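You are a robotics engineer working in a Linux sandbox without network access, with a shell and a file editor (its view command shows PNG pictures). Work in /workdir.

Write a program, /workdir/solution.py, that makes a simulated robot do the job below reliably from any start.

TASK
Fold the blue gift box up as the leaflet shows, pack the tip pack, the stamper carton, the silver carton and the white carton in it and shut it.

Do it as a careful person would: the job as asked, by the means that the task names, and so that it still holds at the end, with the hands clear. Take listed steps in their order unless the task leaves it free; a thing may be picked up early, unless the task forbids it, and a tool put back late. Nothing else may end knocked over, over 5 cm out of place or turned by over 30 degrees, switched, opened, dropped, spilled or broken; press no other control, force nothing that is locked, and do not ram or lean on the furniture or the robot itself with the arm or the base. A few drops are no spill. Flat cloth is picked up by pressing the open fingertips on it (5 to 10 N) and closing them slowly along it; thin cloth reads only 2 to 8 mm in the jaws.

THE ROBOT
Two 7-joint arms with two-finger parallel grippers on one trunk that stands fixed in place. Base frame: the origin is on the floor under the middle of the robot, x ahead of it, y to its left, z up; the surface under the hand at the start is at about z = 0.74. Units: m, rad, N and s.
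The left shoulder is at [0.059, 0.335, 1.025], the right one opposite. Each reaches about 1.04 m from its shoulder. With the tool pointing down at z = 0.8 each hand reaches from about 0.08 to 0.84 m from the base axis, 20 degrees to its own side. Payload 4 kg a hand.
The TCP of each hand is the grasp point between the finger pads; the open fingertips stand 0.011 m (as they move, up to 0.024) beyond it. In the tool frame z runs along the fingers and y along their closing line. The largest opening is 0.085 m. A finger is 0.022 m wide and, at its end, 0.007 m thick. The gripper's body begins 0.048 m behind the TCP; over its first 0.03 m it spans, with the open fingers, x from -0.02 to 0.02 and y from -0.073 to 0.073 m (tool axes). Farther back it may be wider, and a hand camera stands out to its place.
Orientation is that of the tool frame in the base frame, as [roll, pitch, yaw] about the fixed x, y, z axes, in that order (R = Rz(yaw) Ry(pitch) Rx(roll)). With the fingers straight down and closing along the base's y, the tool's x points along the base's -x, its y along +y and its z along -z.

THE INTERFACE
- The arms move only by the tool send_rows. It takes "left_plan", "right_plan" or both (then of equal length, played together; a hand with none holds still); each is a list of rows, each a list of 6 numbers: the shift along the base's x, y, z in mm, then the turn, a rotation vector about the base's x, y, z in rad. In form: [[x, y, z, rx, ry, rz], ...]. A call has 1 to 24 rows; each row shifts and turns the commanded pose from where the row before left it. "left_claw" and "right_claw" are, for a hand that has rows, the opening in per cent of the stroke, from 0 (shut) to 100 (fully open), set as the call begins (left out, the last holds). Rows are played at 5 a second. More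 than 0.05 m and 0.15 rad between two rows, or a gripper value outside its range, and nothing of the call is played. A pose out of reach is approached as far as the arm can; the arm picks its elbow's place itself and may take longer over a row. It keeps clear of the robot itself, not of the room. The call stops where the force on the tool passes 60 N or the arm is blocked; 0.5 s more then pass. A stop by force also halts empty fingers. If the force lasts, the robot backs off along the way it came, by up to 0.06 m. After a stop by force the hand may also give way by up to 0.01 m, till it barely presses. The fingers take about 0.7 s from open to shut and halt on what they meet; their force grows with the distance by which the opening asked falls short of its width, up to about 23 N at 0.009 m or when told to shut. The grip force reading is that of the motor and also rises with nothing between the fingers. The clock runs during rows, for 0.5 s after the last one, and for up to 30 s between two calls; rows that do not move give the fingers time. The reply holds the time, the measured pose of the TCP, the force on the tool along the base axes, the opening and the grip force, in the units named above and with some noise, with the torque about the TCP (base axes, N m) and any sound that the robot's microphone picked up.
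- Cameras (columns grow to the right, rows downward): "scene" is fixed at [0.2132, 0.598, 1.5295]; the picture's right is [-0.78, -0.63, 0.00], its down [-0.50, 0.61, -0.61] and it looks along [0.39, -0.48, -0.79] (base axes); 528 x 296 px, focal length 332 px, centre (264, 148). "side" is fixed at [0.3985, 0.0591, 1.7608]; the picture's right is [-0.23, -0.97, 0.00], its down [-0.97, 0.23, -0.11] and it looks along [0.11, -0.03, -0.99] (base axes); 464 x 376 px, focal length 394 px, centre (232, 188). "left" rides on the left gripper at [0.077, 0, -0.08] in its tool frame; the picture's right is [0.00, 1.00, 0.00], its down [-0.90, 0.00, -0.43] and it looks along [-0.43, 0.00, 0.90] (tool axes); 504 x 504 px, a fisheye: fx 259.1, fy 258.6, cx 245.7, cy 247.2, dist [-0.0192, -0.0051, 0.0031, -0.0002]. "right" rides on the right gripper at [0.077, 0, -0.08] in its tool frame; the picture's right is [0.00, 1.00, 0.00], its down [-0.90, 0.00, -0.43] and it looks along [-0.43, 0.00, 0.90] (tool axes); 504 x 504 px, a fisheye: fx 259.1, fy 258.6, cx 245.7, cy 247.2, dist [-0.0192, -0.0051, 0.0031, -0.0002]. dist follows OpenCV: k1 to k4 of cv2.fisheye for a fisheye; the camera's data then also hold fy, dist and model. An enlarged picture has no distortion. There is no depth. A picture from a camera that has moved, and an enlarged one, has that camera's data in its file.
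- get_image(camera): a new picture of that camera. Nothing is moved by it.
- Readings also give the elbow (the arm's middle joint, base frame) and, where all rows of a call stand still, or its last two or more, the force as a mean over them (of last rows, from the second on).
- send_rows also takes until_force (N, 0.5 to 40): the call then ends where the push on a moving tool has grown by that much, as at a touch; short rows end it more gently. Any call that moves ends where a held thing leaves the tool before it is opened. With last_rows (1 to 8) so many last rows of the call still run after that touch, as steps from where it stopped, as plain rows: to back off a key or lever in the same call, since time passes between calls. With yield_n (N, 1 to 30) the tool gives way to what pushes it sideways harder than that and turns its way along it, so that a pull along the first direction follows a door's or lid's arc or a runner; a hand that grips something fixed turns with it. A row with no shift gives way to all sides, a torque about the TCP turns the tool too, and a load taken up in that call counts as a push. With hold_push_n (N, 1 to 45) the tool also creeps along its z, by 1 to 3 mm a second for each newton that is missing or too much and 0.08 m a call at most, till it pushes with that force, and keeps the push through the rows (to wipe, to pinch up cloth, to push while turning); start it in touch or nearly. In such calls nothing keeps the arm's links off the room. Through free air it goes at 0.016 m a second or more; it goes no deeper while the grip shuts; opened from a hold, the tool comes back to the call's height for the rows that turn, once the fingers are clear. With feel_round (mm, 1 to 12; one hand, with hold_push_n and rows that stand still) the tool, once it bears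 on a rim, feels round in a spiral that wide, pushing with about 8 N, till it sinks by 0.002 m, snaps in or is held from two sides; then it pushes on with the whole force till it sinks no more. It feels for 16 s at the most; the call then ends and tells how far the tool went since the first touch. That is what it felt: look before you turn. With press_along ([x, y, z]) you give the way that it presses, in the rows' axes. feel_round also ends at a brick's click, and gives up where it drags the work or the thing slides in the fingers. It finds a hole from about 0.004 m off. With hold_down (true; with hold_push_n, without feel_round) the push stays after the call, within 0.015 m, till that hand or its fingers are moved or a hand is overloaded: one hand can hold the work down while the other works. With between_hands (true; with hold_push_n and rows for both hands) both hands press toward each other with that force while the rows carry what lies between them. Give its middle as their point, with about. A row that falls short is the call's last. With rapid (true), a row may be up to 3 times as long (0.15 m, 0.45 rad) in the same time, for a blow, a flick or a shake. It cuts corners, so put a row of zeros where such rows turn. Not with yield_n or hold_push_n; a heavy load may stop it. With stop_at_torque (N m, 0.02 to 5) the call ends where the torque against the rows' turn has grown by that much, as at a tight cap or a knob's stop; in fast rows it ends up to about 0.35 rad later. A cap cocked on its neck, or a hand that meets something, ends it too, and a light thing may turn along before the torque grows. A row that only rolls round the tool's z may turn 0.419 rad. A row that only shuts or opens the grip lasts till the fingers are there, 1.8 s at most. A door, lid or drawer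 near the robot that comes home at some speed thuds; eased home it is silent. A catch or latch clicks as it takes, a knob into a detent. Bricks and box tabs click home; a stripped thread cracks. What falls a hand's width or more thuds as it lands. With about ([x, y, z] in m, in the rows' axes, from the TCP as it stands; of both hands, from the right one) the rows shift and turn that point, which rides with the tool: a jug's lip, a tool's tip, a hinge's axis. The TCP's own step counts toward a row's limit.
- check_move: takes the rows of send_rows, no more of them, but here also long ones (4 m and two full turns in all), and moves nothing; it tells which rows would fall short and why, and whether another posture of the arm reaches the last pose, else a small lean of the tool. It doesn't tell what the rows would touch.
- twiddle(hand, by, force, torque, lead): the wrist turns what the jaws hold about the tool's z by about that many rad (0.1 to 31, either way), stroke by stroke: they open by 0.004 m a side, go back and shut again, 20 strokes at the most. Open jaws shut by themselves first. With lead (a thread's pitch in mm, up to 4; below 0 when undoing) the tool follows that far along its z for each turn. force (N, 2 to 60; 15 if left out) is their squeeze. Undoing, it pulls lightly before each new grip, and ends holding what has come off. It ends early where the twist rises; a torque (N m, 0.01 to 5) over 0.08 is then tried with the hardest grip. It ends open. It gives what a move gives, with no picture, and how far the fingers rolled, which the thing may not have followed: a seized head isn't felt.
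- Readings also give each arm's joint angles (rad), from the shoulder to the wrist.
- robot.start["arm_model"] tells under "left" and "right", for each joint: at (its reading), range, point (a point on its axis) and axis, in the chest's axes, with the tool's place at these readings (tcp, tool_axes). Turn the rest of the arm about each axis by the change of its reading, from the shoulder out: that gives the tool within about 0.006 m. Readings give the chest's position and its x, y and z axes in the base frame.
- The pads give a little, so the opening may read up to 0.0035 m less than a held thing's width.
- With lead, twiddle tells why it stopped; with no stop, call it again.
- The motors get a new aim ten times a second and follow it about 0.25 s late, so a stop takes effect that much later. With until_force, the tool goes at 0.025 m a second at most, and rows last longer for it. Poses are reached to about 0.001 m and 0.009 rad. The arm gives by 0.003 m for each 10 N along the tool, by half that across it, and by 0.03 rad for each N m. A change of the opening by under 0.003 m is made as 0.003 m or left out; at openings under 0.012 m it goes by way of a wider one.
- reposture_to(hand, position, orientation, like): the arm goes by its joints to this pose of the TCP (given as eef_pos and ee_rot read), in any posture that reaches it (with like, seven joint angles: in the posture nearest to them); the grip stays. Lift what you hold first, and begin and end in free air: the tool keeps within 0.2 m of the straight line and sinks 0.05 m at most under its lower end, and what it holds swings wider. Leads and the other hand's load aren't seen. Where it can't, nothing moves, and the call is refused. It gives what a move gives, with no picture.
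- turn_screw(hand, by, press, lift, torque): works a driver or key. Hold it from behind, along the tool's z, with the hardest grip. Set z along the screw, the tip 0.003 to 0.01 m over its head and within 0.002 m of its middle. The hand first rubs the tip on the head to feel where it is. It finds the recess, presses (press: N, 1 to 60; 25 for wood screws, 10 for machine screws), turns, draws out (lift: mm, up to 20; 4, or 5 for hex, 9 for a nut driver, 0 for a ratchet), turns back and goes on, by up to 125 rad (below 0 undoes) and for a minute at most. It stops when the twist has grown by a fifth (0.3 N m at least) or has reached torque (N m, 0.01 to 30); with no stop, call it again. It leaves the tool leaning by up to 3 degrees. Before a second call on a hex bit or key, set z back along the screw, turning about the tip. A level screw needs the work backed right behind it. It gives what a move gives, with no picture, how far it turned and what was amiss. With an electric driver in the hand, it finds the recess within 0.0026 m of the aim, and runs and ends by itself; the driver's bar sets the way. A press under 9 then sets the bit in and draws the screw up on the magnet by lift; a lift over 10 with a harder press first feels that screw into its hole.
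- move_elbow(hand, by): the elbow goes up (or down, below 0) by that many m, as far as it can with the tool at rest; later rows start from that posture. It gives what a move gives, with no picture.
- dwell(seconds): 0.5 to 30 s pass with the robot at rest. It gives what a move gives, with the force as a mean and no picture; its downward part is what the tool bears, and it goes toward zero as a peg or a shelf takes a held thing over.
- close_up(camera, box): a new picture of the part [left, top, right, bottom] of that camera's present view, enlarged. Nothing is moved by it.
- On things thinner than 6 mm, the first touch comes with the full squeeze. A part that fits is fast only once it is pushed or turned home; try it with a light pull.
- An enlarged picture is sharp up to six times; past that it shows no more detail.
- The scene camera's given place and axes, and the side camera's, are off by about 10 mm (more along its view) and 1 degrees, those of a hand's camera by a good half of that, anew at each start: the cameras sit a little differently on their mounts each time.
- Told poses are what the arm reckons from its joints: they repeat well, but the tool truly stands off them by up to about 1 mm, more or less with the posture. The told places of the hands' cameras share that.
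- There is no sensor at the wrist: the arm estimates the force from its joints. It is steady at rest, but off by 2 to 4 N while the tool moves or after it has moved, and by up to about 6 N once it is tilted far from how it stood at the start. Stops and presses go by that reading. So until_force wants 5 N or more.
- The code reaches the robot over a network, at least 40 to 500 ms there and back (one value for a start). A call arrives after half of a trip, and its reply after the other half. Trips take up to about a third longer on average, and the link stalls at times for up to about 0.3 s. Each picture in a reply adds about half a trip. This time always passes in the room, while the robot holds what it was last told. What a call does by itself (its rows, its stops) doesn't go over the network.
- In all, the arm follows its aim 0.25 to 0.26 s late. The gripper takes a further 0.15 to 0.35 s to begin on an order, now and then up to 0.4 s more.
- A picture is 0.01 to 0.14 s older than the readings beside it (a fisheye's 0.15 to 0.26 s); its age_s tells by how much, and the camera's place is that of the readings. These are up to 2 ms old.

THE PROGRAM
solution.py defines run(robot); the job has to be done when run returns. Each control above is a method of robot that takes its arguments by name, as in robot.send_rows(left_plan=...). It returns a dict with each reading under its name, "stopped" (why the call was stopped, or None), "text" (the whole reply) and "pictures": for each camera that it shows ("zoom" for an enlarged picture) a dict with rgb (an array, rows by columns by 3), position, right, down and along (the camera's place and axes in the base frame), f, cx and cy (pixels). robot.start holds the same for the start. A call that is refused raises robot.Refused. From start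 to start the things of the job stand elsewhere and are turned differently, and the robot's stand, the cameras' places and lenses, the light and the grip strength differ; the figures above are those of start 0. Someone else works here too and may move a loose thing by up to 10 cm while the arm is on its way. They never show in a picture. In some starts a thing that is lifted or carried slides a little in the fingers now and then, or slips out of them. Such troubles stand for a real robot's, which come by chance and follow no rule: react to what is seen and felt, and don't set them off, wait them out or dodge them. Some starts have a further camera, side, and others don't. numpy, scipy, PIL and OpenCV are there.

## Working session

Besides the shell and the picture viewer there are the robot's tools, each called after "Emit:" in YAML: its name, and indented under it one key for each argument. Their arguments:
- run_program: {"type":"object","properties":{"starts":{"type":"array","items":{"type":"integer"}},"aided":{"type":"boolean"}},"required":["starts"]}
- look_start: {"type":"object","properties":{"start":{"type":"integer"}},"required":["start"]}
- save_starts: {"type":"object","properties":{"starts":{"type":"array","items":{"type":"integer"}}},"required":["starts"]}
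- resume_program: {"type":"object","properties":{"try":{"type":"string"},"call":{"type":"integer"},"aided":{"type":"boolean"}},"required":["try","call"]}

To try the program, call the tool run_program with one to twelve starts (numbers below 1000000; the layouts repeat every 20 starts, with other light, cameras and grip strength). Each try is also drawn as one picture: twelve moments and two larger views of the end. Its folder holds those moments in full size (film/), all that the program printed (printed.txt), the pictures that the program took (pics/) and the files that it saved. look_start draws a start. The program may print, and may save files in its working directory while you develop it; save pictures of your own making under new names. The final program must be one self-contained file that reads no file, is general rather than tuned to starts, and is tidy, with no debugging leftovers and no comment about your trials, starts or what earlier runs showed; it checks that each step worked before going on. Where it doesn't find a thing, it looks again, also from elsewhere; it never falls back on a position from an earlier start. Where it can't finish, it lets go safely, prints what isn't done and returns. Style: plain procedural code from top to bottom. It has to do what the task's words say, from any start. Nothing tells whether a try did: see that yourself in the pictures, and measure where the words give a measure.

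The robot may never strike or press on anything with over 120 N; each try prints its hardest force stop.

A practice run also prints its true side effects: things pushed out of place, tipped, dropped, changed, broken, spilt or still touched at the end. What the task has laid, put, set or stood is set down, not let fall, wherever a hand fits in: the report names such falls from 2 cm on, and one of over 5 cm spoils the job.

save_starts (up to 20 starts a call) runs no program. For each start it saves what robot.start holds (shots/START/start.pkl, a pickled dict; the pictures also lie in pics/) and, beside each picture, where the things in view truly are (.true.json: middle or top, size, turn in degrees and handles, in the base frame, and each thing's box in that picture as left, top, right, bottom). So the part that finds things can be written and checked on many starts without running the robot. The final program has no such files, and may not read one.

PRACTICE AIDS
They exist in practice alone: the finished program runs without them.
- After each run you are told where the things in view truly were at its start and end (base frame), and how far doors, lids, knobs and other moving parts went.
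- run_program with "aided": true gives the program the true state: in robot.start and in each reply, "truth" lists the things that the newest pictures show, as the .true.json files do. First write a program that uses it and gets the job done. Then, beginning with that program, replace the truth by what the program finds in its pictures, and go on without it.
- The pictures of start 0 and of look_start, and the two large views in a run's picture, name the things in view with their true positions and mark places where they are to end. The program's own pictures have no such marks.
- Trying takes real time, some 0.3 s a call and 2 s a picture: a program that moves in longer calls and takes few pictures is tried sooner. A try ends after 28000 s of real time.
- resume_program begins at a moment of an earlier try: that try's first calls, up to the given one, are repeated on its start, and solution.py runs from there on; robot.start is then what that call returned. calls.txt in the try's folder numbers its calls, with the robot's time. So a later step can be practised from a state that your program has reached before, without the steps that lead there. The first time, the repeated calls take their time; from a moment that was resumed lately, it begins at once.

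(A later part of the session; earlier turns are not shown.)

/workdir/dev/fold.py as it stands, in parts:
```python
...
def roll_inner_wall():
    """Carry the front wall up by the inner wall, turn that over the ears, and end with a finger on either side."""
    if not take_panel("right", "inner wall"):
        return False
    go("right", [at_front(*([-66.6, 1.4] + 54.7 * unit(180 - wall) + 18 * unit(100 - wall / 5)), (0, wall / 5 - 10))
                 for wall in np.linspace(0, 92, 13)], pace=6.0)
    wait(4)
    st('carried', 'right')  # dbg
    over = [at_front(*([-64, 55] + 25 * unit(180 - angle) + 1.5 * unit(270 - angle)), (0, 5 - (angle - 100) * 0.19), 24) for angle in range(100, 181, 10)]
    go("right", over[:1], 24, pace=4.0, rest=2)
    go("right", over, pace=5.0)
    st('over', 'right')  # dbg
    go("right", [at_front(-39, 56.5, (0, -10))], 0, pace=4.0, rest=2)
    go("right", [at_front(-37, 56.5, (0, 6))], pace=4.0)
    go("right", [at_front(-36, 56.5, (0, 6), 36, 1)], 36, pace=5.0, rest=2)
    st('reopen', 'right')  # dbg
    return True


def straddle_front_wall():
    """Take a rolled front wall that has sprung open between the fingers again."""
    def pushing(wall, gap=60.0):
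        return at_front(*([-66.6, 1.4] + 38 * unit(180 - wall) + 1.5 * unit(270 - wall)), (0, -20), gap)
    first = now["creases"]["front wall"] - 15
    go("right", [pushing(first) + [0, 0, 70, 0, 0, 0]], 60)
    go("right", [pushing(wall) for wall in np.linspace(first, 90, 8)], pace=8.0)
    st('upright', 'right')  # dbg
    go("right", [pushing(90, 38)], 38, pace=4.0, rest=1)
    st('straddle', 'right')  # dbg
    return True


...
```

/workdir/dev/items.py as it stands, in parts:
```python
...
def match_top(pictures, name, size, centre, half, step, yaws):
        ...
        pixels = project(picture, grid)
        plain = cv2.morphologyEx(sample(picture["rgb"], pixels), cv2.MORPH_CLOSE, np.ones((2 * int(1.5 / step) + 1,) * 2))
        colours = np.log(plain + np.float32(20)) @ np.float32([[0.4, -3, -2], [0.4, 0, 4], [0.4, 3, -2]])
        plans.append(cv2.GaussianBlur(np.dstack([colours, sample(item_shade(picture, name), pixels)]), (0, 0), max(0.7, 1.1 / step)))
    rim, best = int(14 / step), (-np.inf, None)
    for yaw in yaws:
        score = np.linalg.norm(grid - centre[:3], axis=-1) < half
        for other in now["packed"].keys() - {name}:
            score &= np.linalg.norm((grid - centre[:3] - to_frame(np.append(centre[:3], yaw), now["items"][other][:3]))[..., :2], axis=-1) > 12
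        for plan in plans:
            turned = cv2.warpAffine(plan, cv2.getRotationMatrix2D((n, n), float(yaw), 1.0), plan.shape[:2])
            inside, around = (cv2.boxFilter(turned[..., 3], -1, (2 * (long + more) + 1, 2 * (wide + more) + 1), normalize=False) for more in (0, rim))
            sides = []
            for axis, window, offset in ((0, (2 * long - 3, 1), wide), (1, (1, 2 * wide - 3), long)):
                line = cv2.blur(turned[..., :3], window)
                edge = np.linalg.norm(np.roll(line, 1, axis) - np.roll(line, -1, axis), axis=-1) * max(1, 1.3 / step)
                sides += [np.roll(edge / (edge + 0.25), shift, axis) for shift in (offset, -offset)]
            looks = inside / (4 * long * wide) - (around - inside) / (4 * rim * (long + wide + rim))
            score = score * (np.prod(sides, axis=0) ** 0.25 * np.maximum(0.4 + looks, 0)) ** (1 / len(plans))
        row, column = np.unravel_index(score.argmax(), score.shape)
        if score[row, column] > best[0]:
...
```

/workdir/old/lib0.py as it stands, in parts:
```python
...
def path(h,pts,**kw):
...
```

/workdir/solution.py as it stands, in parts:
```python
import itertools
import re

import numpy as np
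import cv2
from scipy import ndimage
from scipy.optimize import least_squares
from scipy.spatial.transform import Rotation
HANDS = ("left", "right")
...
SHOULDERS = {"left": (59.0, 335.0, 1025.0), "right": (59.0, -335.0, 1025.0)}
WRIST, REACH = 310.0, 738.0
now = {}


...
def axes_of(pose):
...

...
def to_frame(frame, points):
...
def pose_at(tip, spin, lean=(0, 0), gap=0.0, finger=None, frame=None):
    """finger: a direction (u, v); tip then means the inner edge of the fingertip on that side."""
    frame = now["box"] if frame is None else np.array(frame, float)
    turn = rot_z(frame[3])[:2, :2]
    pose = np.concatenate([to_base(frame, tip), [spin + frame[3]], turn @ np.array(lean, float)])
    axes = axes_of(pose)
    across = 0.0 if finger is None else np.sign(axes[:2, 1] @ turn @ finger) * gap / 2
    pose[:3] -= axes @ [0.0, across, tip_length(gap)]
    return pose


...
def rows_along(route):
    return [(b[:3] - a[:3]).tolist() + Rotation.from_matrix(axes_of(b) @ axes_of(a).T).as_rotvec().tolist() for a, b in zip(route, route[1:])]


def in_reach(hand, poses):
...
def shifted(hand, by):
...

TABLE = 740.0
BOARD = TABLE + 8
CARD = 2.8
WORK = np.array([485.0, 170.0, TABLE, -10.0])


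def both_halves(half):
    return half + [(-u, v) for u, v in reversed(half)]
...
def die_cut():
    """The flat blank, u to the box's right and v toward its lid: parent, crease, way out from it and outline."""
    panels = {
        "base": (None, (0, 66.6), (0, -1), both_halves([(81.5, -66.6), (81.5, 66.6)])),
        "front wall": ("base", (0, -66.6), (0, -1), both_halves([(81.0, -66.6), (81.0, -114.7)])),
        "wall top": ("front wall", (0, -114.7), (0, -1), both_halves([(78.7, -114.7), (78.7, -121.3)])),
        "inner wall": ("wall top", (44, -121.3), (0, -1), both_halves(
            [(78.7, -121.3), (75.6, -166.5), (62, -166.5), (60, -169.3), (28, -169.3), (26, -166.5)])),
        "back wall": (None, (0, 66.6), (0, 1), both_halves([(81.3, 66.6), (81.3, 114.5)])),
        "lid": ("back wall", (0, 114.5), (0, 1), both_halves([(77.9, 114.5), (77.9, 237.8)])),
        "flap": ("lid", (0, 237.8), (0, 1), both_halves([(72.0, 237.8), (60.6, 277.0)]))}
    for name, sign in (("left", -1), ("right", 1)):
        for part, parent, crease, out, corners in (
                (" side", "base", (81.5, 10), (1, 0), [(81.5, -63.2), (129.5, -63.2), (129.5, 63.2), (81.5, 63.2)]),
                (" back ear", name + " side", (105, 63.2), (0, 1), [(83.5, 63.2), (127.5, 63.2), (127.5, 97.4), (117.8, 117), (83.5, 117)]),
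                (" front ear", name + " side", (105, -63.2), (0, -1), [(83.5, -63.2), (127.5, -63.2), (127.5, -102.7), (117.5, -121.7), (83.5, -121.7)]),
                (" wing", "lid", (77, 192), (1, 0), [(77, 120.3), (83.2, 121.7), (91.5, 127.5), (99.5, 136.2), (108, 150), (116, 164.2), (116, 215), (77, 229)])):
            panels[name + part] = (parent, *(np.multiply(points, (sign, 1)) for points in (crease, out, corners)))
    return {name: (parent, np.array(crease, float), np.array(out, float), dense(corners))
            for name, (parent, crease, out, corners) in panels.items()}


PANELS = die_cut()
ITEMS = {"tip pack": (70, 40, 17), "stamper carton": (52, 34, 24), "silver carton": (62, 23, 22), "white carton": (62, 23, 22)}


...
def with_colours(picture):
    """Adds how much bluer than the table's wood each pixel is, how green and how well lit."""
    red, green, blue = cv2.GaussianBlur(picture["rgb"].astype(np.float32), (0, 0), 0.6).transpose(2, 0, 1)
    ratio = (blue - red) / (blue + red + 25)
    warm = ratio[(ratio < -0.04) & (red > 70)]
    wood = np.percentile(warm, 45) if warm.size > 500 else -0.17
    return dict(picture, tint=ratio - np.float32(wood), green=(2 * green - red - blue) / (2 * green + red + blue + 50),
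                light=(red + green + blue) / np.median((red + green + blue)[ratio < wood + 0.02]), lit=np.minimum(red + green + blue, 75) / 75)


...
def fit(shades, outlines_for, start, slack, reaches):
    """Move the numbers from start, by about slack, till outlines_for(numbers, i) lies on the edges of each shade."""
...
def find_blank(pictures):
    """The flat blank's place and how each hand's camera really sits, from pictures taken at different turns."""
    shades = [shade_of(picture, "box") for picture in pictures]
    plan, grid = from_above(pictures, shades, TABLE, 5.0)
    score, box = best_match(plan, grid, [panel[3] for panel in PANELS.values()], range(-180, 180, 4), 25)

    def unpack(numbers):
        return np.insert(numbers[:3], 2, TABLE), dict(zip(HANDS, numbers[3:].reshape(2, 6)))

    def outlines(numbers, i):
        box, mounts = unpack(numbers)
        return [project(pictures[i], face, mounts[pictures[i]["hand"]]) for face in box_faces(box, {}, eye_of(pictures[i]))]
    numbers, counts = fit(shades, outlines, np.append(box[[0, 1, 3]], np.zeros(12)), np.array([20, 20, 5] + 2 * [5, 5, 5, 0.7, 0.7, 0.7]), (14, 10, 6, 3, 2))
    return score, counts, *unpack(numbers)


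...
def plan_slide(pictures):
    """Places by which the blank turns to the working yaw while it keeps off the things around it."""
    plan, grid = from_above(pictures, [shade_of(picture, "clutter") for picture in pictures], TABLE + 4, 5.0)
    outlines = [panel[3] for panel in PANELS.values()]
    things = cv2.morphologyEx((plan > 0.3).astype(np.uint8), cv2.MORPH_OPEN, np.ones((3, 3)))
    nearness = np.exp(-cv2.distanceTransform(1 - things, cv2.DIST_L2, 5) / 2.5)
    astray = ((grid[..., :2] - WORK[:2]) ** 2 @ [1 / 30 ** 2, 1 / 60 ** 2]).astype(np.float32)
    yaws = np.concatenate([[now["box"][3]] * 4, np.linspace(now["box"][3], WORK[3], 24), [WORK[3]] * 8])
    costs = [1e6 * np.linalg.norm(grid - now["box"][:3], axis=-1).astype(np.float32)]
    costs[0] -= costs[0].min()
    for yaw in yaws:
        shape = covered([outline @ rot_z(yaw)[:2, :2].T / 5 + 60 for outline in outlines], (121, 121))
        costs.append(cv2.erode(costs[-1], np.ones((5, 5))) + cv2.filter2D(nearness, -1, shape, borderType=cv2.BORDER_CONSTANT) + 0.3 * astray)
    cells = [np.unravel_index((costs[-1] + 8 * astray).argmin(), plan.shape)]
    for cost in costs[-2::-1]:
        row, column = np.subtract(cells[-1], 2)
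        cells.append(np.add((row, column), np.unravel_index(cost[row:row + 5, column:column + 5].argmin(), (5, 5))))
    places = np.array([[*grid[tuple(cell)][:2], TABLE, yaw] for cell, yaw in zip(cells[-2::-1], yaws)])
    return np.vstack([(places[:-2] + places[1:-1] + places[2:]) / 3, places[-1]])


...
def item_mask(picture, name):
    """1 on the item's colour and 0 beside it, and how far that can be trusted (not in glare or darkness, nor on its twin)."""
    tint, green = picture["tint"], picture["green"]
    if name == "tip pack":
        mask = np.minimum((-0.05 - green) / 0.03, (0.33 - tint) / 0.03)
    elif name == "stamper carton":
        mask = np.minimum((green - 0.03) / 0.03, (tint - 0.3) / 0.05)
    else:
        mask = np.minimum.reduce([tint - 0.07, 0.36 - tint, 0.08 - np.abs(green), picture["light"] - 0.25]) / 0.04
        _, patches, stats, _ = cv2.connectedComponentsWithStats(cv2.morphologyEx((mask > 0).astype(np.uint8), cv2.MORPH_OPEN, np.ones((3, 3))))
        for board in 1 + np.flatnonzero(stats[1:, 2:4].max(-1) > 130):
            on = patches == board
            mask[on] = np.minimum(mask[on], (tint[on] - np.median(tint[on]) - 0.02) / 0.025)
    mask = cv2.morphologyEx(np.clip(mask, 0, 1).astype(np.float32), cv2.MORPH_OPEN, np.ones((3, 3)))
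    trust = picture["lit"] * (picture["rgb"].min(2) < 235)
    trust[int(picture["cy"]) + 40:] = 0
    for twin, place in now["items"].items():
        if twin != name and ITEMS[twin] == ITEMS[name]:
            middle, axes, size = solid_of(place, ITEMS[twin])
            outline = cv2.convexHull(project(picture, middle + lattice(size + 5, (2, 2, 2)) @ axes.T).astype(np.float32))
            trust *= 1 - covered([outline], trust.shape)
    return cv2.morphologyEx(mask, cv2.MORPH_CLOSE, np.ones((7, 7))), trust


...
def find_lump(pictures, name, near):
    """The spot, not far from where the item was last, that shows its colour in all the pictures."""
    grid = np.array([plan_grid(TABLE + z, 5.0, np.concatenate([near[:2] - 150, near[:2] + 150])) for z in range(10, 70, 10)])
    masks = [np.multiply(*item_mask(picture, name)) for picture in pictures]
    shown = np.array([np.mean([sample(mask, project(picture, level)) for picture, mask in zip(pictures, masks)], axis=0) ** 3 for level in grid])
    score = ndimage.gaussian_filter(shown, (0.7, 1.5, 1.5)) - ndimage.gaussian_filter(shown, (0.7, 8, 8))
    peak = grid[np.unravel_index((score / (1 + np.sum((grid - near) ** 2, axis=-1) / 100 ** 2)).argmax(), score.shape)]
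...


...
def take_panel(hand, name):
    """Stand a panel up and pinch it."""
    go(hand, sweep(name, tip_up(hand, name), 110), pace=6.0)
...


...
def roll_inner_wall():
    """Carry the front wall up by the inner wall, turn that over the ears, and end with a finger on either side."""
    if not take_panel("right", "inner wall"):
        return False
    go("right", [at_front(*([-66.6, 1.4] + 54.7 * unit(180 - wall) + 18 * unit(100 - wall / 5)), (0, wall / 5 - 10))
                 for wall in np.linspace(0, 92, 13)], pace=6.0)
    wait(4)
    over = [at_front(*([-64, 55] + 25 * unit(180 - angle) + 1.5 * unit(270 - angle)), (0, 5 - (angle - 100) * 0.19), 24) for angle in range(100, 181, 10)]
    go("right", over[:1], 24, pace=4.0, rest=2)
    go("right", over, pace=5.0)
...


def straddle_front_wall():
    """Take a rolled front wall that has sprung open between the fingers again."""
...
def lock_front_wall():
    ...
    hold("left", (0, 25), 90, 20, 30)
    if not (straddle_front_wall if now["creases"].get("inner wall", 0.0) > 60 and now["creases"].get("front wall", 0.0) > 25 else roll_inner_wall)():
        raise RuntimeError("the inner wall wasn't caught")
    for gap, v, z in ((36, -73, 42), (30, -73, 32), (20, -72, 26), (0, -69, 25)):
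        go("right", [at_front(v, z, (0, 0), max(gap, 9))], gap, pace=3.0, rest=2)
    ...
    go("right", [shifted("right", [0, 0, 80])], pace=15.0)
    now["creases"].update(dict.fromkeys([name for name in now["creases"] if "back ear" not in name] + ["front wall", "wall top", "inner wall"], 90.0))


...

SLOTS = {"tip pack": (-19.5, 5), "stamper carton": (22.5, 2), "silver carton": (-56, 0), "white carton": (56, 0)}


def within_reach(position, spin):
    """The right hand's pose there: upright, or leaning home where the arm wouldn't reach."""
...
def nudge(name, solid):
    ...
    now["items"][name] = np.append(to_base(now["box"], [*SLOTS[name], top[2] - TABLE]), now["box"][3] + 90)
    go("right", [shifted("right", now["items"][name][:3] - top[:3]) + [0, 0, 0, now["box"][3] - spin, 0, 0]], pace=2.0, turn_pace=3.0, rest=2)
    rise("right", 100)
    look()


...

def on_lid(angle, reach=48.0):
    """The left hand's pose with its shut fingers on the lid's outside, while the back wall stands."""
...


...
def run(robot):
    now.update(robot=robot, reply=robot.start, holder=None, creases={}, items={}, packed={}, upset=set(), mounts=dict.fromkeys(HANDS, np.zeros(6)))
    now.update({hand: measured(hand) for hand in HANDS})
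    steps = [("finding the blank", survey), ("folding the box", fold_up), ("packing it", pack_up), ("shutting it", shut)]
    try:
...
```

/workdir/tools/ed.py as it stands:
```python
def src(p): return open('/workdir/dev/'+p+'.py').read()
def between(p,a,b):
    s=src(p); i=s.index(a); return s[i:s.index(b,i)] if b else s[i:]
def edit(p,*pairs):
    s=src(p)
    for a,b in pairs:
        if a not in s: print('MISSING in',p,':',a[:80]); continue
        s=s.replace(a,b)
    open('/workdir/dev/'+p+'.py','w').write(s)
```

```bash
cd /workdir && cat > /tmp/e2.py <<'EOF'
import sys,re; sys.path.insert(0,'tools')
from ed import *
def doc(part, **docs):
    p=f'/workdir/dev/{part}.py'; s=open(p).read()
    for name,text in docs.items():
        m=re.search(r'^def '+name+r'\(.*\):\n', s, re.M); assert m, name
        assert not s[m.end():].lstrip().startswith('"""'), name
        s=s[:m.end()]+f'    """{text}"""\n'+s[m.end():]
    open(p,'w').write(s)
def head(part, title):
    p=f'/workdir/dev/{part}.py'; s=open(p).read()
    open(p,'w').write(f'\n\n# {title}\n\n'+s.lstrip('\n'))

edit('motion',
("import itertools\n", '''"""Fold the blue gift box as its leaflet shows, pack the four items in it and shut it.

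Lengths are in mm and angles in degrees. A frame or place is [x, y, z, yaw]. In the box's frame, u runs to its
right, v toward its lid and z up from the table. A hand's pose is [x, y, z, spin, lean_x, lean_y]: its TCP, its
turn about the upright, and how far its wrist leans over that way. Everything is found with the hand cameras.
"""
import itertools
'''),
("import numpy as np\nimport cv2\n", "import cv2\nimport numpy as np\n"),
("""WRIST, REACH = 310.0, 738.0
now = {}
""", """WRIST, REACH = 310.0, 738.0  # from the TCP to the wrist, and from the shoulder to the wrist at most
TABLE = 740.0
BOARD = TABLE + 8
CARD = 2.8
WORK = np.array([485.0, 170.0, TABLE, -10.0])  # where both hands reach all of the blank
ITEMS = {"tip pack": (70, 40, 17), "stamper carton": (52, 34, 24), "silver carton": (62, 23, 22), "white carton": (62, 23, 22)}
SLOTS = {"tip pack": (-19.5, 5), "stamper carton": (22.5, 2), "silver carton": (-56, 0), "white carton": (56, 0)}

now = {}  # the robot, its last reply, each hand's commanded pose and what is known of the box and the items


# Moving the hands
"""),
("\n# Moving the hands\n\n\ndef", "\n# Moving the hands\n\ndef"),
('''    """finger: a direction (u, v); tip then means the inner edge of the fingertip on that side."""''',
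 '''    """The pose with the fingertips at a point of the box's frame; with finger (u, v), the inner edge of the one on that side."""'''),
("""    return [(b[:3] - a[:3]).tolist() + Rotation.from_matrix(axes_of(b) @ axes_of(a).T).as_rotvec().tolist() for a, b in zip(route, route[1:])]
""", """    return [(b[:3] - a[:3]).tolist() + Rotation.from_matrix(axes_of(b) @ axes_of(a).T).as_rotvec().tolist()
            for a, b in zip(route, route[1:])]
"""))
doc('motion', tip_length="How far the fingertips stand beyond the TCP at this opening.",
    measured="The hand's pose as it reads; the wrist's joint tells which whole turn the spin is in.",
    move="Take hands through their poses at so many mm and degrees a row; why that was stopped, or None.",
    go="Move one hand; a stop is an error unless a touch was asked for.",
    bear="Press straight down, and keep that up while the other hand works.",
    let_up="Take the push off along the way it was put on, so that nothing is dragged, and lift.",
    tuck_elbow="Raise the elbow, which keeps it near the trunk and off the room's walls.")
edit('vision',
("""TABLE = 740.0
BOARD = TABLE + 8
CARD = 2.8
WORK = np.array([485.0, 170.0, TABLE, -10.0])


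""", ""),
("""ITEMS = {"tip pack": (70, 40, 17), "stamper carton": (52, 34, 24), "silver carton": (62, 23, 22), "white carton": (62, 23, 22)}
""", ""),
("""(0, -1), [(83.5, -63.2), (127.5, -63.2), (127.5, -102.7)""", """(0, -1),
                 [(83.5, -63.2), (127.5, -63.2), (127.5, -102.7)"""),
("""(1, 0), [(77, 120.3),""", """(1, 0),
                 [(77, 120.3),"""),
("""    return dict(picture, tint=ratio - np.float32(wood), green=(2 * green - red - blue) / (2 * green + red + blue + 50),
                light=(red + green + blue) / np.median((red + green + blue)[ratio < wood + 0.02]), lit=np.minimum(red + green + blue, 75) / 75)
""", """    total = red + green + blue
    return dict(picture, tint=ratio - np.float32(wood), green=(2 * green - red - blue) / (2 * green + red + blue + 50),
                light=total / np.median(total[ratio < wood + 0.02]), lit=np.minimum(total, 75) / 75)
"""),
("""    numbers, counts = fit(shades, outlines, np.append(box[[0, 1, 3]], np.zeros(12)), np.array([20, 20, 5] + 2 * [5, 5, 5, 0.7, 0.7, 0.7]), (14, 10, 6, 3, 2))
""", """    slack = np.array([20, 20, 5] + 2 * [5, 5, 5, 0.7, 0.7, 0.7])
    numbers, counts = fit(shades, outlines, np.append(box[[0, 1, 3]], np.zeros(12)), slack, (14, 10, 6, 3, 2))
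"""),
("""        costs.append(cv2.erode(costs[-1], np.ones((5, 5))) + cv2.filter2D(nearness, -1, shape, borderType=cv2.BORDER_CONSTANT) + 0.3 * astray)
""", """        crowding = cv2.filter2D(nearness, -1, shape, borderType=cv2.BORDER_CONSTANT)
        costs.append(cv2.erode(costs[-1], np.ones((5, 5))) + crowding + 0.3 * astray)
"""))
head('vision', 'Seeing the box')
edit('items',
("""            score &= np.linalg.norm((grid - centre[:3] - to_frame(np.append(centre[:3], yaw), now["items"][other][:3]))[..., :2], axis=-1) > 12
""", """            taken = centre[:3] + to_frame(np.append(centre[:3], yaw), now["items"][other][:3])
            score &= np.linalg.norm((grid - taken)[..., :2], axis=-1) > 12
"""),
("""normalize=False) for more in (0, rim))""", """normalize=False)
                              for more in (0, rim))"""))
head('items', 'Seeing an item that lies flat')
edit('loose',
("""        _, patches, stats, _ = cv2.connectedComponentsWithStats(cv2.morphologyEx((mask > 0).astype(np.uint8), cv2.MORPH_OPEN, np.ones((3, 3))))
""", """        pale = cv2.morphologyEx((mask > 0).astype(np.uint8), cv2.MORPH_OPEN, np.ones((3, 3)))
        _, patches, stats, _ = cv2.connectedComponentsWithStats(pale)
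"""),
("""axis=0) ** 3 for level in grid])""", """axis=0) ** 3
                      for level in grid])"""))
head('loose', 'Seeing an item in any attitude, and finding a grip on it')
edit('fold',
("""0.19), 24) for angle in range(100, 181, 10)]""", """0.19), 24)
            for angle in range(100, 181, 10)]"""),
("""    if not (straddle_front_wall if now["creases"].get("inner wall", 0.0) > 60 and now["creases"].get("front wall", 0.0) > 25 else roll_inner_wall)():
        raise RuntimeError("the inner wall wasn't caught")
""", """    if now["creases"].get("inner wall", 0.0) > 60 and now["creases"].get("front wall", 0.0) > 25:
        straddle_front_wall()
    else:
        roll_inner_wall()
"""),
("""    if not take_panel("right", "inner wall"):
        return False
""", """    if not take_panel("right", "inner wall"):
        raise RuntimeError("the inner wall wasn't caught")
"""),
("""    st('reopen', 'right')  # dbg
    return True
""", """    st('reopen', 'right')  # dbg
"""),
("""    st('straddle', 'right')  # dbg
    return True
""", """    st('straddle', 'right')  # dbg
"""),
("""    now["creases"].update(dict.fromkeys([name for name in now["creases"] if "back ear" not in name] + ["front wall", "wall top", "inner wall"], 90.0))
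""", """    locked = [name for name in now["creases"] if "back ear" not in name] + ["front wall", "wall top", "inner wall"]
    now["creases"].update(dict.fromkeys(locked, 90.0))
"""),
('''"""Stand a panel up and pinch it."""''', '''"""Stand a panel up and pinch it; false if the jaws don't hold it."""'''))
doc('fold', hold="Have a hand pin the box at a spot, and see that it is there.")
head('fold', 'Folding')
edit('pack',
("""SLOTS = {"tip pack": (-19.5, 5), "stamper carton": (22.5, 2), "silver carton": (-56, 0), "white carton": (56, 0)}


""", ""),
("""    go("right", [shifted("right", now["items"][name][:3] - top[:3]) + [0, 0, 0, now["box"][3] - spin, 0, 0]], pace=2.0, turn_pace=3.0, rest=2)
""", """    drawn = shifted("right", now["items"][name][:3] - top[:3]) + [0, 0, 0, now["box"][3] - spin, 0, 0]
    go("right", [drawn], pace=2.0, turn_pace=3.0, rest=2)
"""),
("""def on_lid(""", """# Shutting

def on_lid("""))
doc('pack', grip_at="Go in with the open jaws, shut them, and check by their opening that they hold the item.",
    carry="Move the held item, and check that it is still there.",
    shut_lid="Swing the lid over, bend its flap in behind the front wall and press it down flush.")
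head('pack', 'Packing')
edit('main',
("""    now.update(robot=robot, reply=robot.start, holder=None, creases={}, items={}, packed={}, upset=set(), mounts=dict.fromkeys(HANDS, np.zeros(6)))
    now.update({hand: measured(hand) for hand in HANDS})
""", """    now.clear()
    now.update(robot=robot, reply=robot.start, holder=None, creases={}, items={}, packed={}, upset=set())
    now.update({hand: measured(hand) for hand in HANDS}, mounts=dict.fromkeys(HANDS, np.zeros(6)))
"""))
doc('main', fold_up="Follow the leaflet; the lid's flap is first bent a little, as a handle for raising the back wall.",
    pack_up="Put the items in one by one, then see once more that each still lies there.")
head('main', 'The job')
EOF
python3 /tmp/e2.py && ./mk.py final && sed -n 1,45p solution.py && grep -n -B3 -A2 '^# ' solution.py | sed -n 1,60p | cut -c1-100; awk 'length($0)>140 {print NR": "length($0)}' solution.py; python3 -c "
import importlib.util as u; s=u.spec_from_file_location('s','/workdir/solution.py'); m=u.module_from_spec(s); s.loader.exec_module(m); print('ok')"; python3 tools/t10.py dev/items.py runs/069_start6[0-2]/flat*.pkl
```

```text
1307 lines
"""Fold the blue gift box as its leaflet shows, pack the four items in it and shut it.

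Lengths are in mm and angles in degrees. A frame or place is [x, y, z, yaw]. In the box's frame, u runs to its
right, v toward its lid and z up from the table. A hand's pose is [x, y, z, spin, lean_x, lean_y]: its TCP, its
turn about the upright, and how far its wrist leans over that way. Everything is found with the hand cameras.
"""
import itertools
import re

import cv2
import numpy as np
from scipy import ndimage
from scipy.optimize import least_squares
from scipy.spatial.transform import Rotation

HANDS = ("left", "right")
DOWN = np.diag([-1.0, 1.0, -1.0])
SHOULDERS = {"left": (59.0, 335.0, 1025.0), "right": (59.0, -335.0, 1025.0)}
WRIST, REACH = 310.0, 738.0  # from the TCP to the wrist, and from the shoulder to the wrist at most
TABLE = 740.0
BOARD = TABLE + 8
CARD = 2.8
WORK = np.array([485.0, 170.0, TABLE, -10.0])  # where both hands reach all of the blank
ITEMS = {"tip pack": (70, 40, 17), "stamper carton": (52, 34, 24), "silver carton": (62, 23, 22), "white carton": (62, 23, 22)}
SLOTS = {"tip pack": (-19.5, 5), "stamper carton": (22.5, 2), "silver carton": (-56, 0), "white carton": (56, 0)}

now = {}  # the robot, its last reply, each hand's commanded pose and what is known of the box and the items


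# Moving the hands

def rot_z(deg):
    c, s = np.cos(np.radians(deg)), np.sin(np.radians(deg))
    return np.array([[c, -s, 0.0], [s, c, 0.0], [0.0, 0.0, 1.0]])


def unit(deg):
    return np.array([np.cos(np.radians(deg)), np.sin(np.radians(deg))])


def lean_turn(lean):
    return Rotation.from_rotvec(np.radians([-lean[1], lean[0], 0.0])).as_matrix()


def axes_of(pose):
27-now = {}  # the robot, its last reply, each hand's commanded pose and what is known of the box an
28-
29-
30:# Moving the hands
31-
32-def rot_z(deg):
--
217-        go(hand, [shifted(hand, [0, 0, TABLE + height - now[hand][2]])], pace=25.0)
218-
219-
220:# Seeing the box
221-
222-def both_halves(half):
--
473-    return np.vstack([(places[:-2] + places[1:-1] + places[2:]) / 3, places[-1]])
474-
475-
476:# Seeing an item that lies flat
477-
478-def in_box(place):
--
540-    return (place, size) if score > (0.62 if wide > 30 else 0.5 if in_box(guess) else 0.36) else
541-
542-
543:# Seeing an item in any attitude, and finding a grip on it
544-
545-def solid_of(place, size):
--
683-    return [grips[worth] for worth in sorted(grips, reverse=True)]
684-
685-
686:# Folding
687-
688-def survey():
--
970-    fold_over("left", name, top, seconds)
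971-
972-
973:# Packing
974-
975-def within_reach(position, spin):
--
1186-    raise RuntimeError(f"the {name} doesn't lie in the box")
1187-
1188-
1189:# Shutting
1190-
1191-def on_lid(angle, reach=48.0):
--
1236-    wait(4)
1237-
1238-
1239:# The job
1240-
1241-def attempt(step, *creases):
ok
silver box true 6 score 0.72 0.73 0.76 err 0.6 1.2 yaw 0.2 0.6 z 0 second 0.00
silver out true 3 score 0.49 0.52 0.52 err 1.4 2.5 yaw 0.0 0.0 z 0 second 0.81
stampe box true 6 score 1.06 1.08 1.10 err 1.1 1.6 yaw 0.5 0.9 z 0 second 0.82
stampe out true 3 score 0.87 1.08 1.09 err 1.2 2.5 yaw 0.0 0.0 z 0 second 0.97
tip pa box true 6 score 1.08 1.10 1.13 err 0.9 1.9 yaw 0.2 0.6 z 0 second 0.45
tip pa out true 3 score 0.93 0.93 0.97 err 1.3 3.3 yaw 0.0 0.0 z 0 second 0.82
white  box true 6 score 0.61 0.64 0.65 err 0.8 1.0 yaw 0.5 0.9 z 0 second 0.00
white  out true 3 score 0.45 0.46 0.47 err 1.4 2.2 yaw 0.0 0.0 z 0 second 0.85
```

Emit:
run_program:
  starts: [1010,1011,1012,1013,1014,1015,1016,1017,1018,1019]
  aided: false

```text
start 1010: the program ran to its end; ended at 738 s after 437 calls; force stops 0; side effects: none; picture: runs/070_start1010/film.png
truly, at the start (base frame, m): blue gift box middle [0.562, 0.174, 0.741], turned 28.0 degrees; tip pack middle [0.603, -0.08, 0.756], turned -154.0 degrees; blue gift box inside top [0.561, 0.176, 0.743], turned 28.0 degrees; stamper carton middle [0.638, -0.144, 0.76], turned -151.0 degrees; silver carton middle [0.67, -0.203, 0.759], turned -153.0 degrees; white carton middle [0.701, -0.259, 0.759], turned -152.0 degrees; blue gift box left side middle [0.469, 0.124, 0.741], turned to -0.0 degrees (shut 90.0, open 0.0); blue gift box back wall middle [0.519, 0.254, 0.741], turned to -0.0 degrees (shut 90.0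, open 0.0); blue gift box left back ear middle [0.426, 0.204, 0.741], turned to 0.0 degrees (shut 90.0, open 0.0); blue gift box front wall middle [0.605, 0.094, 0.741], turned to -0.0 degrees (shut 90.0, open 0.0); blue gift box left front ear middle [0.513, 0.043, 0.741], turned to -0.0 degrees (shut 90.0, open 0.0); blue gift box wall top middle [0.618, 0.07, 0.741], turned to -0.0 degrees (shut 90.0, open 0.0); blue gift box right side middle [0.655, 0.224, 0.741], turned to -0.0 degrees (shut 90.0, open 0.0); blue gift box lid middle [0.478, 0.329, 0.741], turned to -0.0 degrees (shut 90.0, open 0.0); blue gift box right back ear middle [0.612, 0.303, 0.741], turned to 0.0 degrees (shut 90.0, open 0.0); blue gift box left lid wing middle [0.393, 0.287, 0.741], turned to 0.0 degrees (shut 90.0, open 0.0)
truly, at the end (base frame, m): blue gift box middle [0.501, 0.168, 0.741], turned -9.0 degrees; tip pack middle [0.481, 0.177, 0.751], turned -99.0 degrees; blue gift box inside top [0.501, 0.17, 0.743], turned -9.0 degrees; stamper carton middle [0.523, 0.167, 0.755], turned -99.0 degrees; silver carton middle [0.446, 0.177, 0.754], turned -99.0 degrees; white carton middle [0.557, 0.158, 0.754], turned -99.0 degrees; blue gift box wall top middle [0.491, 0.105, 0.789], turned to 92.1 degrees (shut 90.0, open 0.0); blue gift box lid middle [0.502, 0.175, 0.791], turned to 91.4 degrees (shut 90.0, open 0.0); blue gift box lid flap middle [0.492, 0.114, 0.773], turned to 88.0 degrees (shut 90.0, open 0.0); blue gift box front wall middle [0.49, 0.102, 0.766], turned to 89.4 degrees (shut 90.0, open 0.0); blue gift box inner wall middle [0.492, 0.109, 0.766], turned to 87.1 degrees (shut 90.0, open 0.0); blue gift box left front ear middle [0.439, 0.114, 0.766], turned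 to 89.6 degrees (shut 90.0, open 0.0); blue gift box right front ear middle [0.543, 0.097, 0.766], turned to 89.6 degrees (shut 90.0, open 0.0); blue gift box left lid wing middle [0.426, 0.184, 0.773], turned to 90.2 degrees (shut 90.0, open 0.0); blue gift box right lid wing middle [0.578, 0.16, 0.773], turned to 87.7 degrees (shut 90.0, open 0.0); blue gift box left side middle [0.42, 0.181, 0.766], turned to 89.5 degrees (shut 90.0, open 0.0)
truly, parts that move: blue gift box left side turns from 90 (shut) to 0 (open) degrees: -0 at the start, -0 to 142.5 on the way, 89.5 at the end; blue gift box back wall turns from 90 (shut) to 0 (open) degrees: -0 at the start, -0.8 to 90.5 on the way, 87.2 at the end; blue gift box left back ear turns from 90 (shut) to 0 (open) degrees: 0 at the start, -17.3 to 147.7 on the way, 89.4 at the end; blue gift box front wall turns from 90 (shut) to 0 (open) degrees: -0 at the start, -0.2 to 90.6 on the way, 89.4 at the end; blue gift box left front ear turns from 90 (shut) to 0 (open) degrees: -0 at the start, -17.4 to 145.4 on the way, 89.6 at the end; blue gift box wall top turns from 90 (shut) to 0 (open) degrees: -0 at the start, -1.4 to 94.8 on the way, 92.1 at the end; blue gift box right side turns from 90 (shut) to 0 (open) degrees: -0 at the start, -0 to 141.4 on the way, 89.4 at the end; blue gift box lid turns from 90 (shut) to 0 (open) degrees: -0 at the start, -1 to 91.4 on the way, 91.4 at the end
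The box is folded, packed and shut.

start 1011: the program ran to its end; ended at 873 s after 450 calls; force stops 0; side effects: none; picture: runs/070_start1011/film.png
truly, at the start (base frame, m): blue gift box middle [0.465, 0.176, 0.741], turned -132.0 degrees; tip pack middle [0.352, -0.18, 0.756], turned -76.0 degrees; blue gift box inside top [0.466, 0.175, 0.743], turned -132.0 degrees; stamper carton middle [0.422, -0.159, 0.76], turned -73.0 degrees; silver carton middle [0.487, -0.14, 0.759], turned -75.0 degrees; white carton middle [0.548, -0.121, 0.759], turned -74.0 degrees; cream parts board middle [0.452, -0.15, 0.744], turned -73.0 degrees; blue gift box right side middle [0.394, 0.097, 0.741], turned to -0.0 degrees (shut 90.0, open 0.0); blue gift box right lid wing middle [0.535, -0.014, 0.741], turned to 0.0 degrees (shut 90.0, open 0.0); blue gift box back wall middle [0.532, 0.115, 0.741], turned to -0.0 degrees (shut 90.0, open 0.0); blue gift box right back ear middle [0.462, 0.037, 0.741], turned to 0.0 degrees (shut 90.0, open 0.0); blue gift box front wall middle [0.397, 0.236, 0.741], turned to -0.0 degrees (shut 90.0, open 0.0); blue gift box right front ear middle [0.325, 0.158, 0.741], turned to -0.0 degrees (shut 90.0, open 0.0); blue gift box wall top middle [0.376, 0.254, 0.741], turned to -0.0 degrees (shut 90.0, open 0.0); blue gift box left side middle [0.535, 0.255, 0.741], turned to -0.0 degrees (shut 90.0, open 0.0); blue gift box inner wall middle [0.356, 0.272, 0.741], turned to 0.0 degrees (shut 90.0, open 0.0)
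truly, at the end (base frame, m): blue gift box middle [0.501, 0.173, 0.741], turned -10.0 degrees; tip pack middle [0.482, 0.182, 0.751], turned -100.0 degrees; blue gift box inside top [0.501, 0.174, 0.743], turned -10.0 degrees; stamper carton middle [0.523, 0.172, 0.755], turned -100.0 degrees; silver carton middle [0.446, 0.183, 0.754], turned -100.0 degrees; white carton middle [0.556, 0.163, 0.754], turned -100.0 degrees; blue gift box wall top middle [0.49, 0.11, 0.789], turned to 92.5 degrees (shut 90.0, open 0.0); blue gift box lid flap middle [0.492, 0.118, 0.773], turned to 88.2 degrees (shut 90.0, open 0.0); blue gift box lid middle [0.502, 0.18, 0.791], turned to 91.2 degrees (shut 90.0, open 0.0); blue gift box front wall middle [0.49, 0.107, 0.766], turned to 89.4 degrees (shut 90.0, open 0.0); blue gift box inner wall middle [0.491, 0.114, 0.766], turned to 86.6 degrees (shut 90.0, open 0.0); blue gift box left front ear middle [0.439, 0.119, 0.766], turned to 89.6 degrees (shut 90.0, open 0.0); blue gift box left lid wing middle [0.426, 0.19, 0.773], turned to 90.3 degrees (shut 90.0, open 0.0); blue gift box right lid wing middle [0.578, 0.164, 0.773], turned to 88.1 degrees (shut 90.0, open 0.0); blue gift box left side middle [0.42, 0.187, 0.766], turned to 89.6 degrees (shut 90.0, open 0.0); blue gift box right side middle [0.581, 0.159, 0.766], turned to 89.6 degrees (shut 90.0, open 0.0)
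truly, parts that move: blue gift box right side turns from 90 (shut) to 0 (open) degrees: -0 at the start, -0 to 142.9 on the way, 89.6 at the end; blue gift box right lid wing turns from 90 (shut) to 0 (open) degrees: 0 at the start, 0 to 152.7 on the way, 88.1 at the end; blue gift box back wall turns from 90 (shut) to 0 (open) degrees: -0 at the start, -0.8 to 90.5 on the way, 87.2 at the end; blue gift box right back ear turns from 90 (shut) to 0 (open) degrees: 0 at the start, -18.3 to 143.8 on the way, 89.4 at the end; blue gift box front wall turns from 90 (shut) to 0 (open) degrees: -0 at the start, -0.2 to 90.6 on the way, 89.4 at the end; blue gift box right front ear turns from 90 (shut) to 0 (open) degrees: -0 at the start, -18.3 to 142.9 on the way, 89.6 at the end; blue gift box wall top turns from 90 (shut) to 0 (open) degrees: -0 at the start, -1.9 to 94.9 on the way, 92.5 at the end; blue gift box left side turns from 90 (shut) to 0 (open) degrees: -0 at the start, -0 to 145.8 on the way, 89.6 at the end
The box is folded, packed and shut.

start 1012: the program ran to its end; ended at 805 s after 461 calls; force stops 0; side effects: none; picture: runs/070_start1012/film.png
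truly, at the start (base frame, m): blue gift box middle [0.468, 0.068, 0.741], turned -98.0 degrees; tip pack middle [0.527, -0.117, 0.756], turned 163.0 degrees; blue gift box inside top [0.47, 0.068, 0.743], turned -98.0 degrees; stamper carton middle [0.51, -0.188, 0.76], turned 166.0 degrees; silver carton middle [0.494, -0.254, 0.759], turned 164.0 degrees; white carton middle [0.478, -0.316, 0.759], turned 165.0 degrees; blue gift box back wall middle [0.558, 0.055, 0.741], turned to -0.0 degrees (shut 90.0, open 0.0); blue gift box left back ear middle [0.573, 0.159, 0.741], turned to 0.0 degrees (shut 90.0, open 0.0); blue gift box left side middle [0.483, 0.173, 0.741], turned to -0.0 degrees (shut 90.0, open 0.0); blue gift box lid middle [0.643, 0.043, 0.741], turned to -0.0 degrees (shut 90.0, open 0.0); blue gift box left lid wing middle [0.659, 0.136, 0.741], turned to 0.0 degrees (shut 90.0, open 0.0); blue gift box right back ear middle [0.542, -0.049, 0.741], turned to 0.0 degrees (shut 90.0, open 0.0); blue gift box right side middle [0.453, -0.037, 0.741], turned to -0.0 degrees (shut 90.0, open 0.0); blue gift box front wall middle [0.378, 0.081, 0.741], turned to -0.0 degrees (shut 90.0, open 0.0); blue gift box left front ear middle [0.392, 0.186, 0.741], turned to -0.0 degrees (shut 90.0, open 0.0); blue gift box right lid wing middle [0.632, -0.052, 0.741], turned to 0.0 degrees (shut 90.0, open 0.0)
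truly, at the end (base frame, m): blue gift box middle [0.502, 0.168, 0.741], turned -10.0 degrees; tip pack middle [0.487, 0.176, 0.751], turned -100.0 degrees; stamper carton middle [0.527, 0.166, 0.755], turned -100.0 degrees; silver carton middle [0.449, 0.178, 0.754], turned -100.0 degrees; white carton middle [0.557, 0.158, 0.754], turned -100.0 degrees; blue gift box wall top middle [0.492, 0.105, 0.789], turned to 92.1 degrees (shut 90.0, open 0.0); blue gift box lid middle [0.504, 0.175, 0.791], turned to 91.4 degrees (shut 90.0, open 0.0); blue gift box lid flap middle [0.493, 0.114, 0.773], turned to 88.0 degrees (shut 90.0, open 0.0); blue gift box front wall middle [0.491, 0.102, 0.766], turned to 89.4 degrees (shut 90.0, open 0.0); blue gift box inner wall middle [0.492, 0.109, 0.766], turned to 87.0 degrees (shut 90.0, open 0.0); blue gift box left front ear middle [0.44, 0.114, 0.766], turned to 89.6 degrees (shut 90.0, open 0.0); blue gift box right front ear middle [0.543, 0.097, 0.766], turned to 89.6 degrees (shut 90.0, open 0.0); blue gift box left lid wing middle [0.427, 0.185, 0.773], turned to 90.0 degrees (shut 90.0, open 0.0); blue gift box right lid wing middle [0.579, 0.159, 0.773], turned to 88.8 degrees (shut 90.0, open 0.0); blue gift box left side middle [0.422, 0.182, 0.766], turned to 89.5 degrees (shut 90.0, open 0.0); blue gift box right side middle [0.583, 0.154, 0.766], turned to 89.5 degrees (shut 90.0, open 0.0)
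truly, parts that move: blue gift box back wall turns from 90 (shut) to 0 (open) degrees: -0 at the start, -1 to 90.5 on the way, 87.2 at the end; blue gift box left back ear turns from 90 (shut) to 0 (open) degrees: 0 at the start, -24 to 143 on the way, 89.4 at the end; blue gift box left side turns from 90 (shut) to 0 (open) degrees: -0 at the start, -0 to 145.1 on the way, 89.5 at the end; blue gift box lid turns from 90 (shut) to 0 (open) degrees: -0 at the start, -0.9 to 91.4 on the way, 91.4 at the end; blue gift box left lid wing turns from 90 (shut) to 0 (open) degrees: 0 at the start, 0 to 156.4 on the way, 90 at the end; blue gift box right back ear turns from 90 (shut) to 0 (open) degrees: 0 at the start, -23.3 to 145.2 on the way, 89.4 at the end; blue gift box right side turns from 90 (shut) to 0 (open) degrees: -0 at the start, -0 to 144.8 on the way, 89.5 at the end; blue gift box front wall turns from 90 (shut) to 0 (open) degrees: -0 at the start, -0.2 to 90.6 on the way, 89.4 at the end
The box is folded, packed and shut.

start 1013: the program ran to its end; ended at 869 s after 497 calls; force stops 0; side effects: none; picture: runs/070_start1013/film.png
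truly, at the start (base frame, m): blue gift box middle [0.541, 0.17, 0.741], turned -101.0 degrees; tip pack middle [0.774, -0.218, 0.756], turned 53.0 degrees; blue gift box inside top [0.543, 0.17, 0.743], turned -101.0 degrees; stamper carton middle [0.713, -0.178, 0.76], turned 56.0 degrees; silver carton middle [0.657, -0.14, 0.759], turned 54.0 degrees; white carton middle [0.604, -0.104, 0.759], turned 55.0 degrees; blue gift box front wall middle [0.452, 0.187, 0.741], turned to -0.0 degrees (shut 90.0, open 0.0); blue gift box wall top middle [0.425, 0.192, 0.741], turned to -0.0 degrees (shut 90.0, open 0.0); blue gift box right side middle [0.521, 0.066, 0.741], turned to -0.0 degrees (shut 90.0, open 0.0); blue gift box left side middle [0.561, 0.274, 0.741], turned to -0.0 degrees (shut 90.0, open 0.0); blue gift box back wall middle [0.63, 0.153, 0.741], turned to -0.0 degrees (shut 90.0, open 0.0); blue gift box inner wall middle [0.398, 0.197, 0.741], turned to 0.0 degrees (shut 90.0, open 0.0); blue gift box right front ear middle [0.43, 0.084, 0.741], turned to -0.0 degrees (shut 90.0, open 0.0); blue gift box left front ear middle [0.47, 0.291, 0.741], turned to -0.0 degrees (shut 90.0, open 0.0); blue gift box right back ear middle [0.61, 0.049, 0.741], turned to 0.0 degrees (shut 90.0, open 0.0); blue gift box left back ear middle [0.649, 0.256, 0.741], turned to 0.0 degrees (shut 90.0, open 0.0)
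truly, at the end (base frame, m): blue gift box middle [0.5, 0.164, 0.741], turned -9.0 degrees; tip pack middle [0.481, 0.173, 0.751], turned 81.0 degrees; blue gift box inside top [0.5, 0.166, 0.743], turned -9.0 degrees; stamper carton middle [0.521, 0.164, 0.755], turned 81.0 degrees; silver carton middle [0.445, 0.175, 0.754], turned 81.0 degrees; white carton middle [0.556, 0.159, 0.754], turned 81.0 degrees; blue gift box wall top middle [0.49, 0.102, 0.789], turned to 92.4 degrees (shut 90.0, open 0.0); blue gift box lid middle [0.501, 0.171, 0.79], turned to 92.0 degrees (shut 90.0, open 0.0); blue gift box lid flap middle [0.492, 0.11, 0.771], turned to 87.5 degrees (shut 90.0, open 0.0); blue gift box front wall middle [0.49, 0.098, 0.766], turned to 89.4 degrees (shut 90.0, open 0.0); blue gift box inner wall middle [0.491, 0.105, 0.766], turned to 86.7 degrees (shut 90.0, open 0.0); blue gift box left front ear middle [0.439, 0.109, 0.766], turned to 89.6 degrees (shut 90.0, open 0.0); blue gift box right front ear middle [0.542, 0.094, 0.766], turned to 89.6 degrees (shut 90.0, open 0.0); blue gift box left lid wing middle [0.425, 0.18, 0.772], turned to 90.7 degrees (shut 90.0, open 0.0); blue gift box right lid wing middle [0.577, 0.157, 0.772], turned to 87.7 degrees (shut 90.0, open 0.0); blue gift box left side middle [0.419, 0.176, 0.766], turned to 89.6 degrees (shut 90.0, open 0.0)
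truly, parts that move: blue gift box front wall turns from 90 (shut) to 0 (open) degrees: -0 at the start, -0.2 to 90.6 on the way, 89.4 at the end; blue gift box wall top turns from 90 (shut) to 0 (open) degrees: -0 at the start, -1.6 to 94.8 on the way, 92.4 at the end; blue gift box right side turns from 90 (shut) to 0 (open) degrees: -0 at the start, -0 to 143.2 on the way, 89.5 at the end; blue gift box left side turns from 90 (shut) to 0 (open) degrees: -0 at the start, -0 to 145.9 on the way, 89.6 at the end; blue gift box back wall turns from 90 (shut) to 0 (open) degrees: -0 at the start, -0.7 to 90.5 on the way, 87.3 at the end; blue gift box inner wall turns from 90 (shut) to 0 (open) degrees: 0 at the start, 0 to 126.3 on the way, 86.7 at the end; blue gift box right front ear turns from 90 (shut) to 0 (open) degrees: -0 at the start, -19.2 to 143.9 on the way, 89.6 at the end; blue gift box left front ear turns from 90 (shut) to 0 (open) degrees: -0 at the start, -26.3 to 143.7 on the way, 89.6 at the end
With the stamper carton: it wasn't caught
The box is folded, packed and shut.

start 1014: the program ran to its end; ended at 752 s after 436 calls; force stops 0; side effects: none; picture: runs/070_start1014/film.png
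truly, at the start (base frame, m): blue gift box middle [0.389, 0.149, 0.741], turned -55.0 degrees; tip pack middle [0.437, -0.114, 0.756], turned -118.0 degrees; blue gift box inside top [0.391, 0.15, 0.743], turned -55.0 degrees; stamper carton middle [0.504, -0.145, 0.76], turned -115.0 degrees; silver carton middle [0.565, -0.173, 0.759], turned -117.0 degrees; white carton middle [0.623, -0.2, 0.759], turned -116.0 degrees; cream parts board middle [0.533, -0.158, 0.744], turned -115.0 degrees; blue gift box back wall middle [0.464, 0.201, 0.741], turned to -0.0 degrees (shut 90.0, open 0.0); blue gift box lid middle [0.534, 0.25, 0.741], turned to -0.0 degrees (shut 90.0, open 0.0); blue gift box right back ear middle [0.524, 0.114, 0.741], turned to 0.0 degrees (shut 90.0, open 0.0); blue gift box right lid wing middle [0.591, 0.174, 0.741], turned to 0.0 degrees (shut 90.0, open 0.0); blue gift box left lid wing middle [0.482, 0.329, 0.741], turned to 0.0 degrees (shut 90.0, open 0.0); blue gift box left back ear middle [0.403, 0.287, 0.741], turned to 0.0 degrees (shut 90.0, open 0.0); blue gift box lid flap middle [0.601, 0.296, 0.741], turned to -0.0 degrees (shut 90.0, open 0.0); blue gift box right side middle [0.45, 0.062, 0.741], turned to -0.0 degrees (shut 90.0, open 0.0); blue gift box right front ear middle [0.374, 0.01, 0.741], turned to -0.0 degrees (shut 90.0, open 0.0)
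truly, at the end (base frame, m): blue gift box middle [0.499, 0.172, 0.741], turned -10.0 degrees; tip pack middle [0.481, 0.18, 0.751], turned -99.0 degrees; blue gift box inside top [0.499, 0.174, 0.743], turned -10.0 degrees; stamper carton middle [0.522, 0.17, 0.755], turned -100.0 degrees; silver carton middle [0.446, 0.181, 0.754], turned -100.0 degrees; white carton middle [0.554, 0.162, 0.754], turned -100.0 degrees; blue gift box wall top middle [0.489, 0.11, 0.789], turned to 91.4 degrees (shut 90.0, open 0.0); blue gift box lid middle [0.5, 0.179, 0.79], turned to 91.7 degrees (shut 90.0, open 0.0); blue gift box lid flap middle [0.49, 0.118, 0.772], turned to 87.7 degrees (shut 90.0, open 0.0); blue gift box front wall middle [0.488, 0.106, 0.766], turned to 89.4 degrees (shut 90.0, open 0.0); blue gift box inner wall middle [0.489, 0.113, 0.766], turned to 87.8 degrees (shut 90.0, open 0.0); blue gift box left front ear middle [0.437, 0.118, 0.766], turned to 89.6 degrees (shut 90.0, open 0.0); blue gift box right front ear middle [0.54, 0.101, 0.766], turned to 89.6 degrees (shut 90.0, open 0.0); blue gift box left lid wing middle [0.424, 0.189, 0.773], turned to 89.6 degrees (shut 90.0, open 0.0); blue gift box right lid wing middle [0.576, 0.163, 0.773], turned to 89.3 degrees (shut 90.0, open 0.0); blue gift box left side middle [0.418, 0.186, 0.766], turned to 89.4 degrees (shut 90.0, open 0.0)
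truly, parts that move: blue gift box back wall turns from 90 (shut) to 0 (open) degrees: -0 at the start, -1 to 90.5 on the way, 87.3 at the end; blue gift box lid turns from 90 (shut) to 0 (open) degrees: -0 at the start, -1 to 91.7 on the way, 91.7 at the end; blue gift box right back ear turns from 90 (shut) to 0 (open) degrees: 0 at the start, -20.9 to 144.4 on the way, 89.4 at the end; blue gift box right lid wing turns from 90 (shut) to 0 (open) degrees: 0 at the start, 0 to 155.3 on the way, 89.3 at the end; blue gift box left lid wing turns from 90 (shut) to 0 (open) degrees: 0 at the start, 0 to 155.4 on the way, 89.6 at the end; blue gift box left back ear turns from 90 (shut) to 0 (open) degrees: 0 at the start, -23.5 to 145.7 on the way, 89.4 at the end; blue gift box lid flap turns from 90 (shut) to 0 (open) degrees: -0 at the start, -0 to 110.2 on the way, 87.7 at the end; blue gift box right side turns from 90 (shut) to 0 (open) degrees: -0 at the start, -0 to 143.9 on the way, 89.3 at the end
The box is folded, packed and shut.

start 1015: the program ran to its end; ended at 449 s after 243 calls; force stops 0; side effects: none; picture: runs/070_start1015/film.png
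truly, at the start (base frame, m): blue gift box middle [0.486, 0.174, 0.741], turned 8.0 degrees; tip pack middle [0.363, -0.163, 0.756], turned -85.0 degrees; blue gift box inside top [0.485, 0.176, 0.743], turned 8.0 degrees; stamper carton middle [0.435, -0.153, 0.76], turned -82.0 degrees; silver carton middle [0.503, -0.143, 0.759], turned -84.0 degrees; white carton middle [0.566, -0.134, 0.759], turned -83.0 degrees; blue gift box left side middle [0.381, 0.16, 0.741], turned to -0.0 degrees (shut 90.0, open 0.0); blue gift box front wall middle [0.497, 0.084, 0.741], turned to -0.0 degrees (shut 90.0, open 0.0); blue gift box left front ear middle [0.393, 0.069, 0.741], turned to -0.0 degrees (shut 90.0, open 0.0); blue gift box wall top middle [0.501, 0.057, 0.741], turned to -0.0 degrees (shut 90.0, open 0.0); cream parts board middle [0.467, -0.148, 0.744], turned -82.0 degrees; blue gift box left back ear middle [0.369, 0.25, 0.741], turned to 0.0 degrees (shut 90.0, open 0.0); blue gift box back wall middle [0.474, 0.264, 0.741], turned to -0.0 degrees (shut 90.0, open 0.0); blue gift box inner wall middle [0.505, 0.03, 0.741], turned to 0.0 degrees (shut 90.0, open 0.0); blue gift box right side middle [0.59, 0.188, 0.741], turned to -0.0 degrees (shut 90.0, open 0.0); blue gift box right front ear middle [0.602, 0.096, 0.741], turned to -0.0 degrees (shut 90.0, open 0.0)
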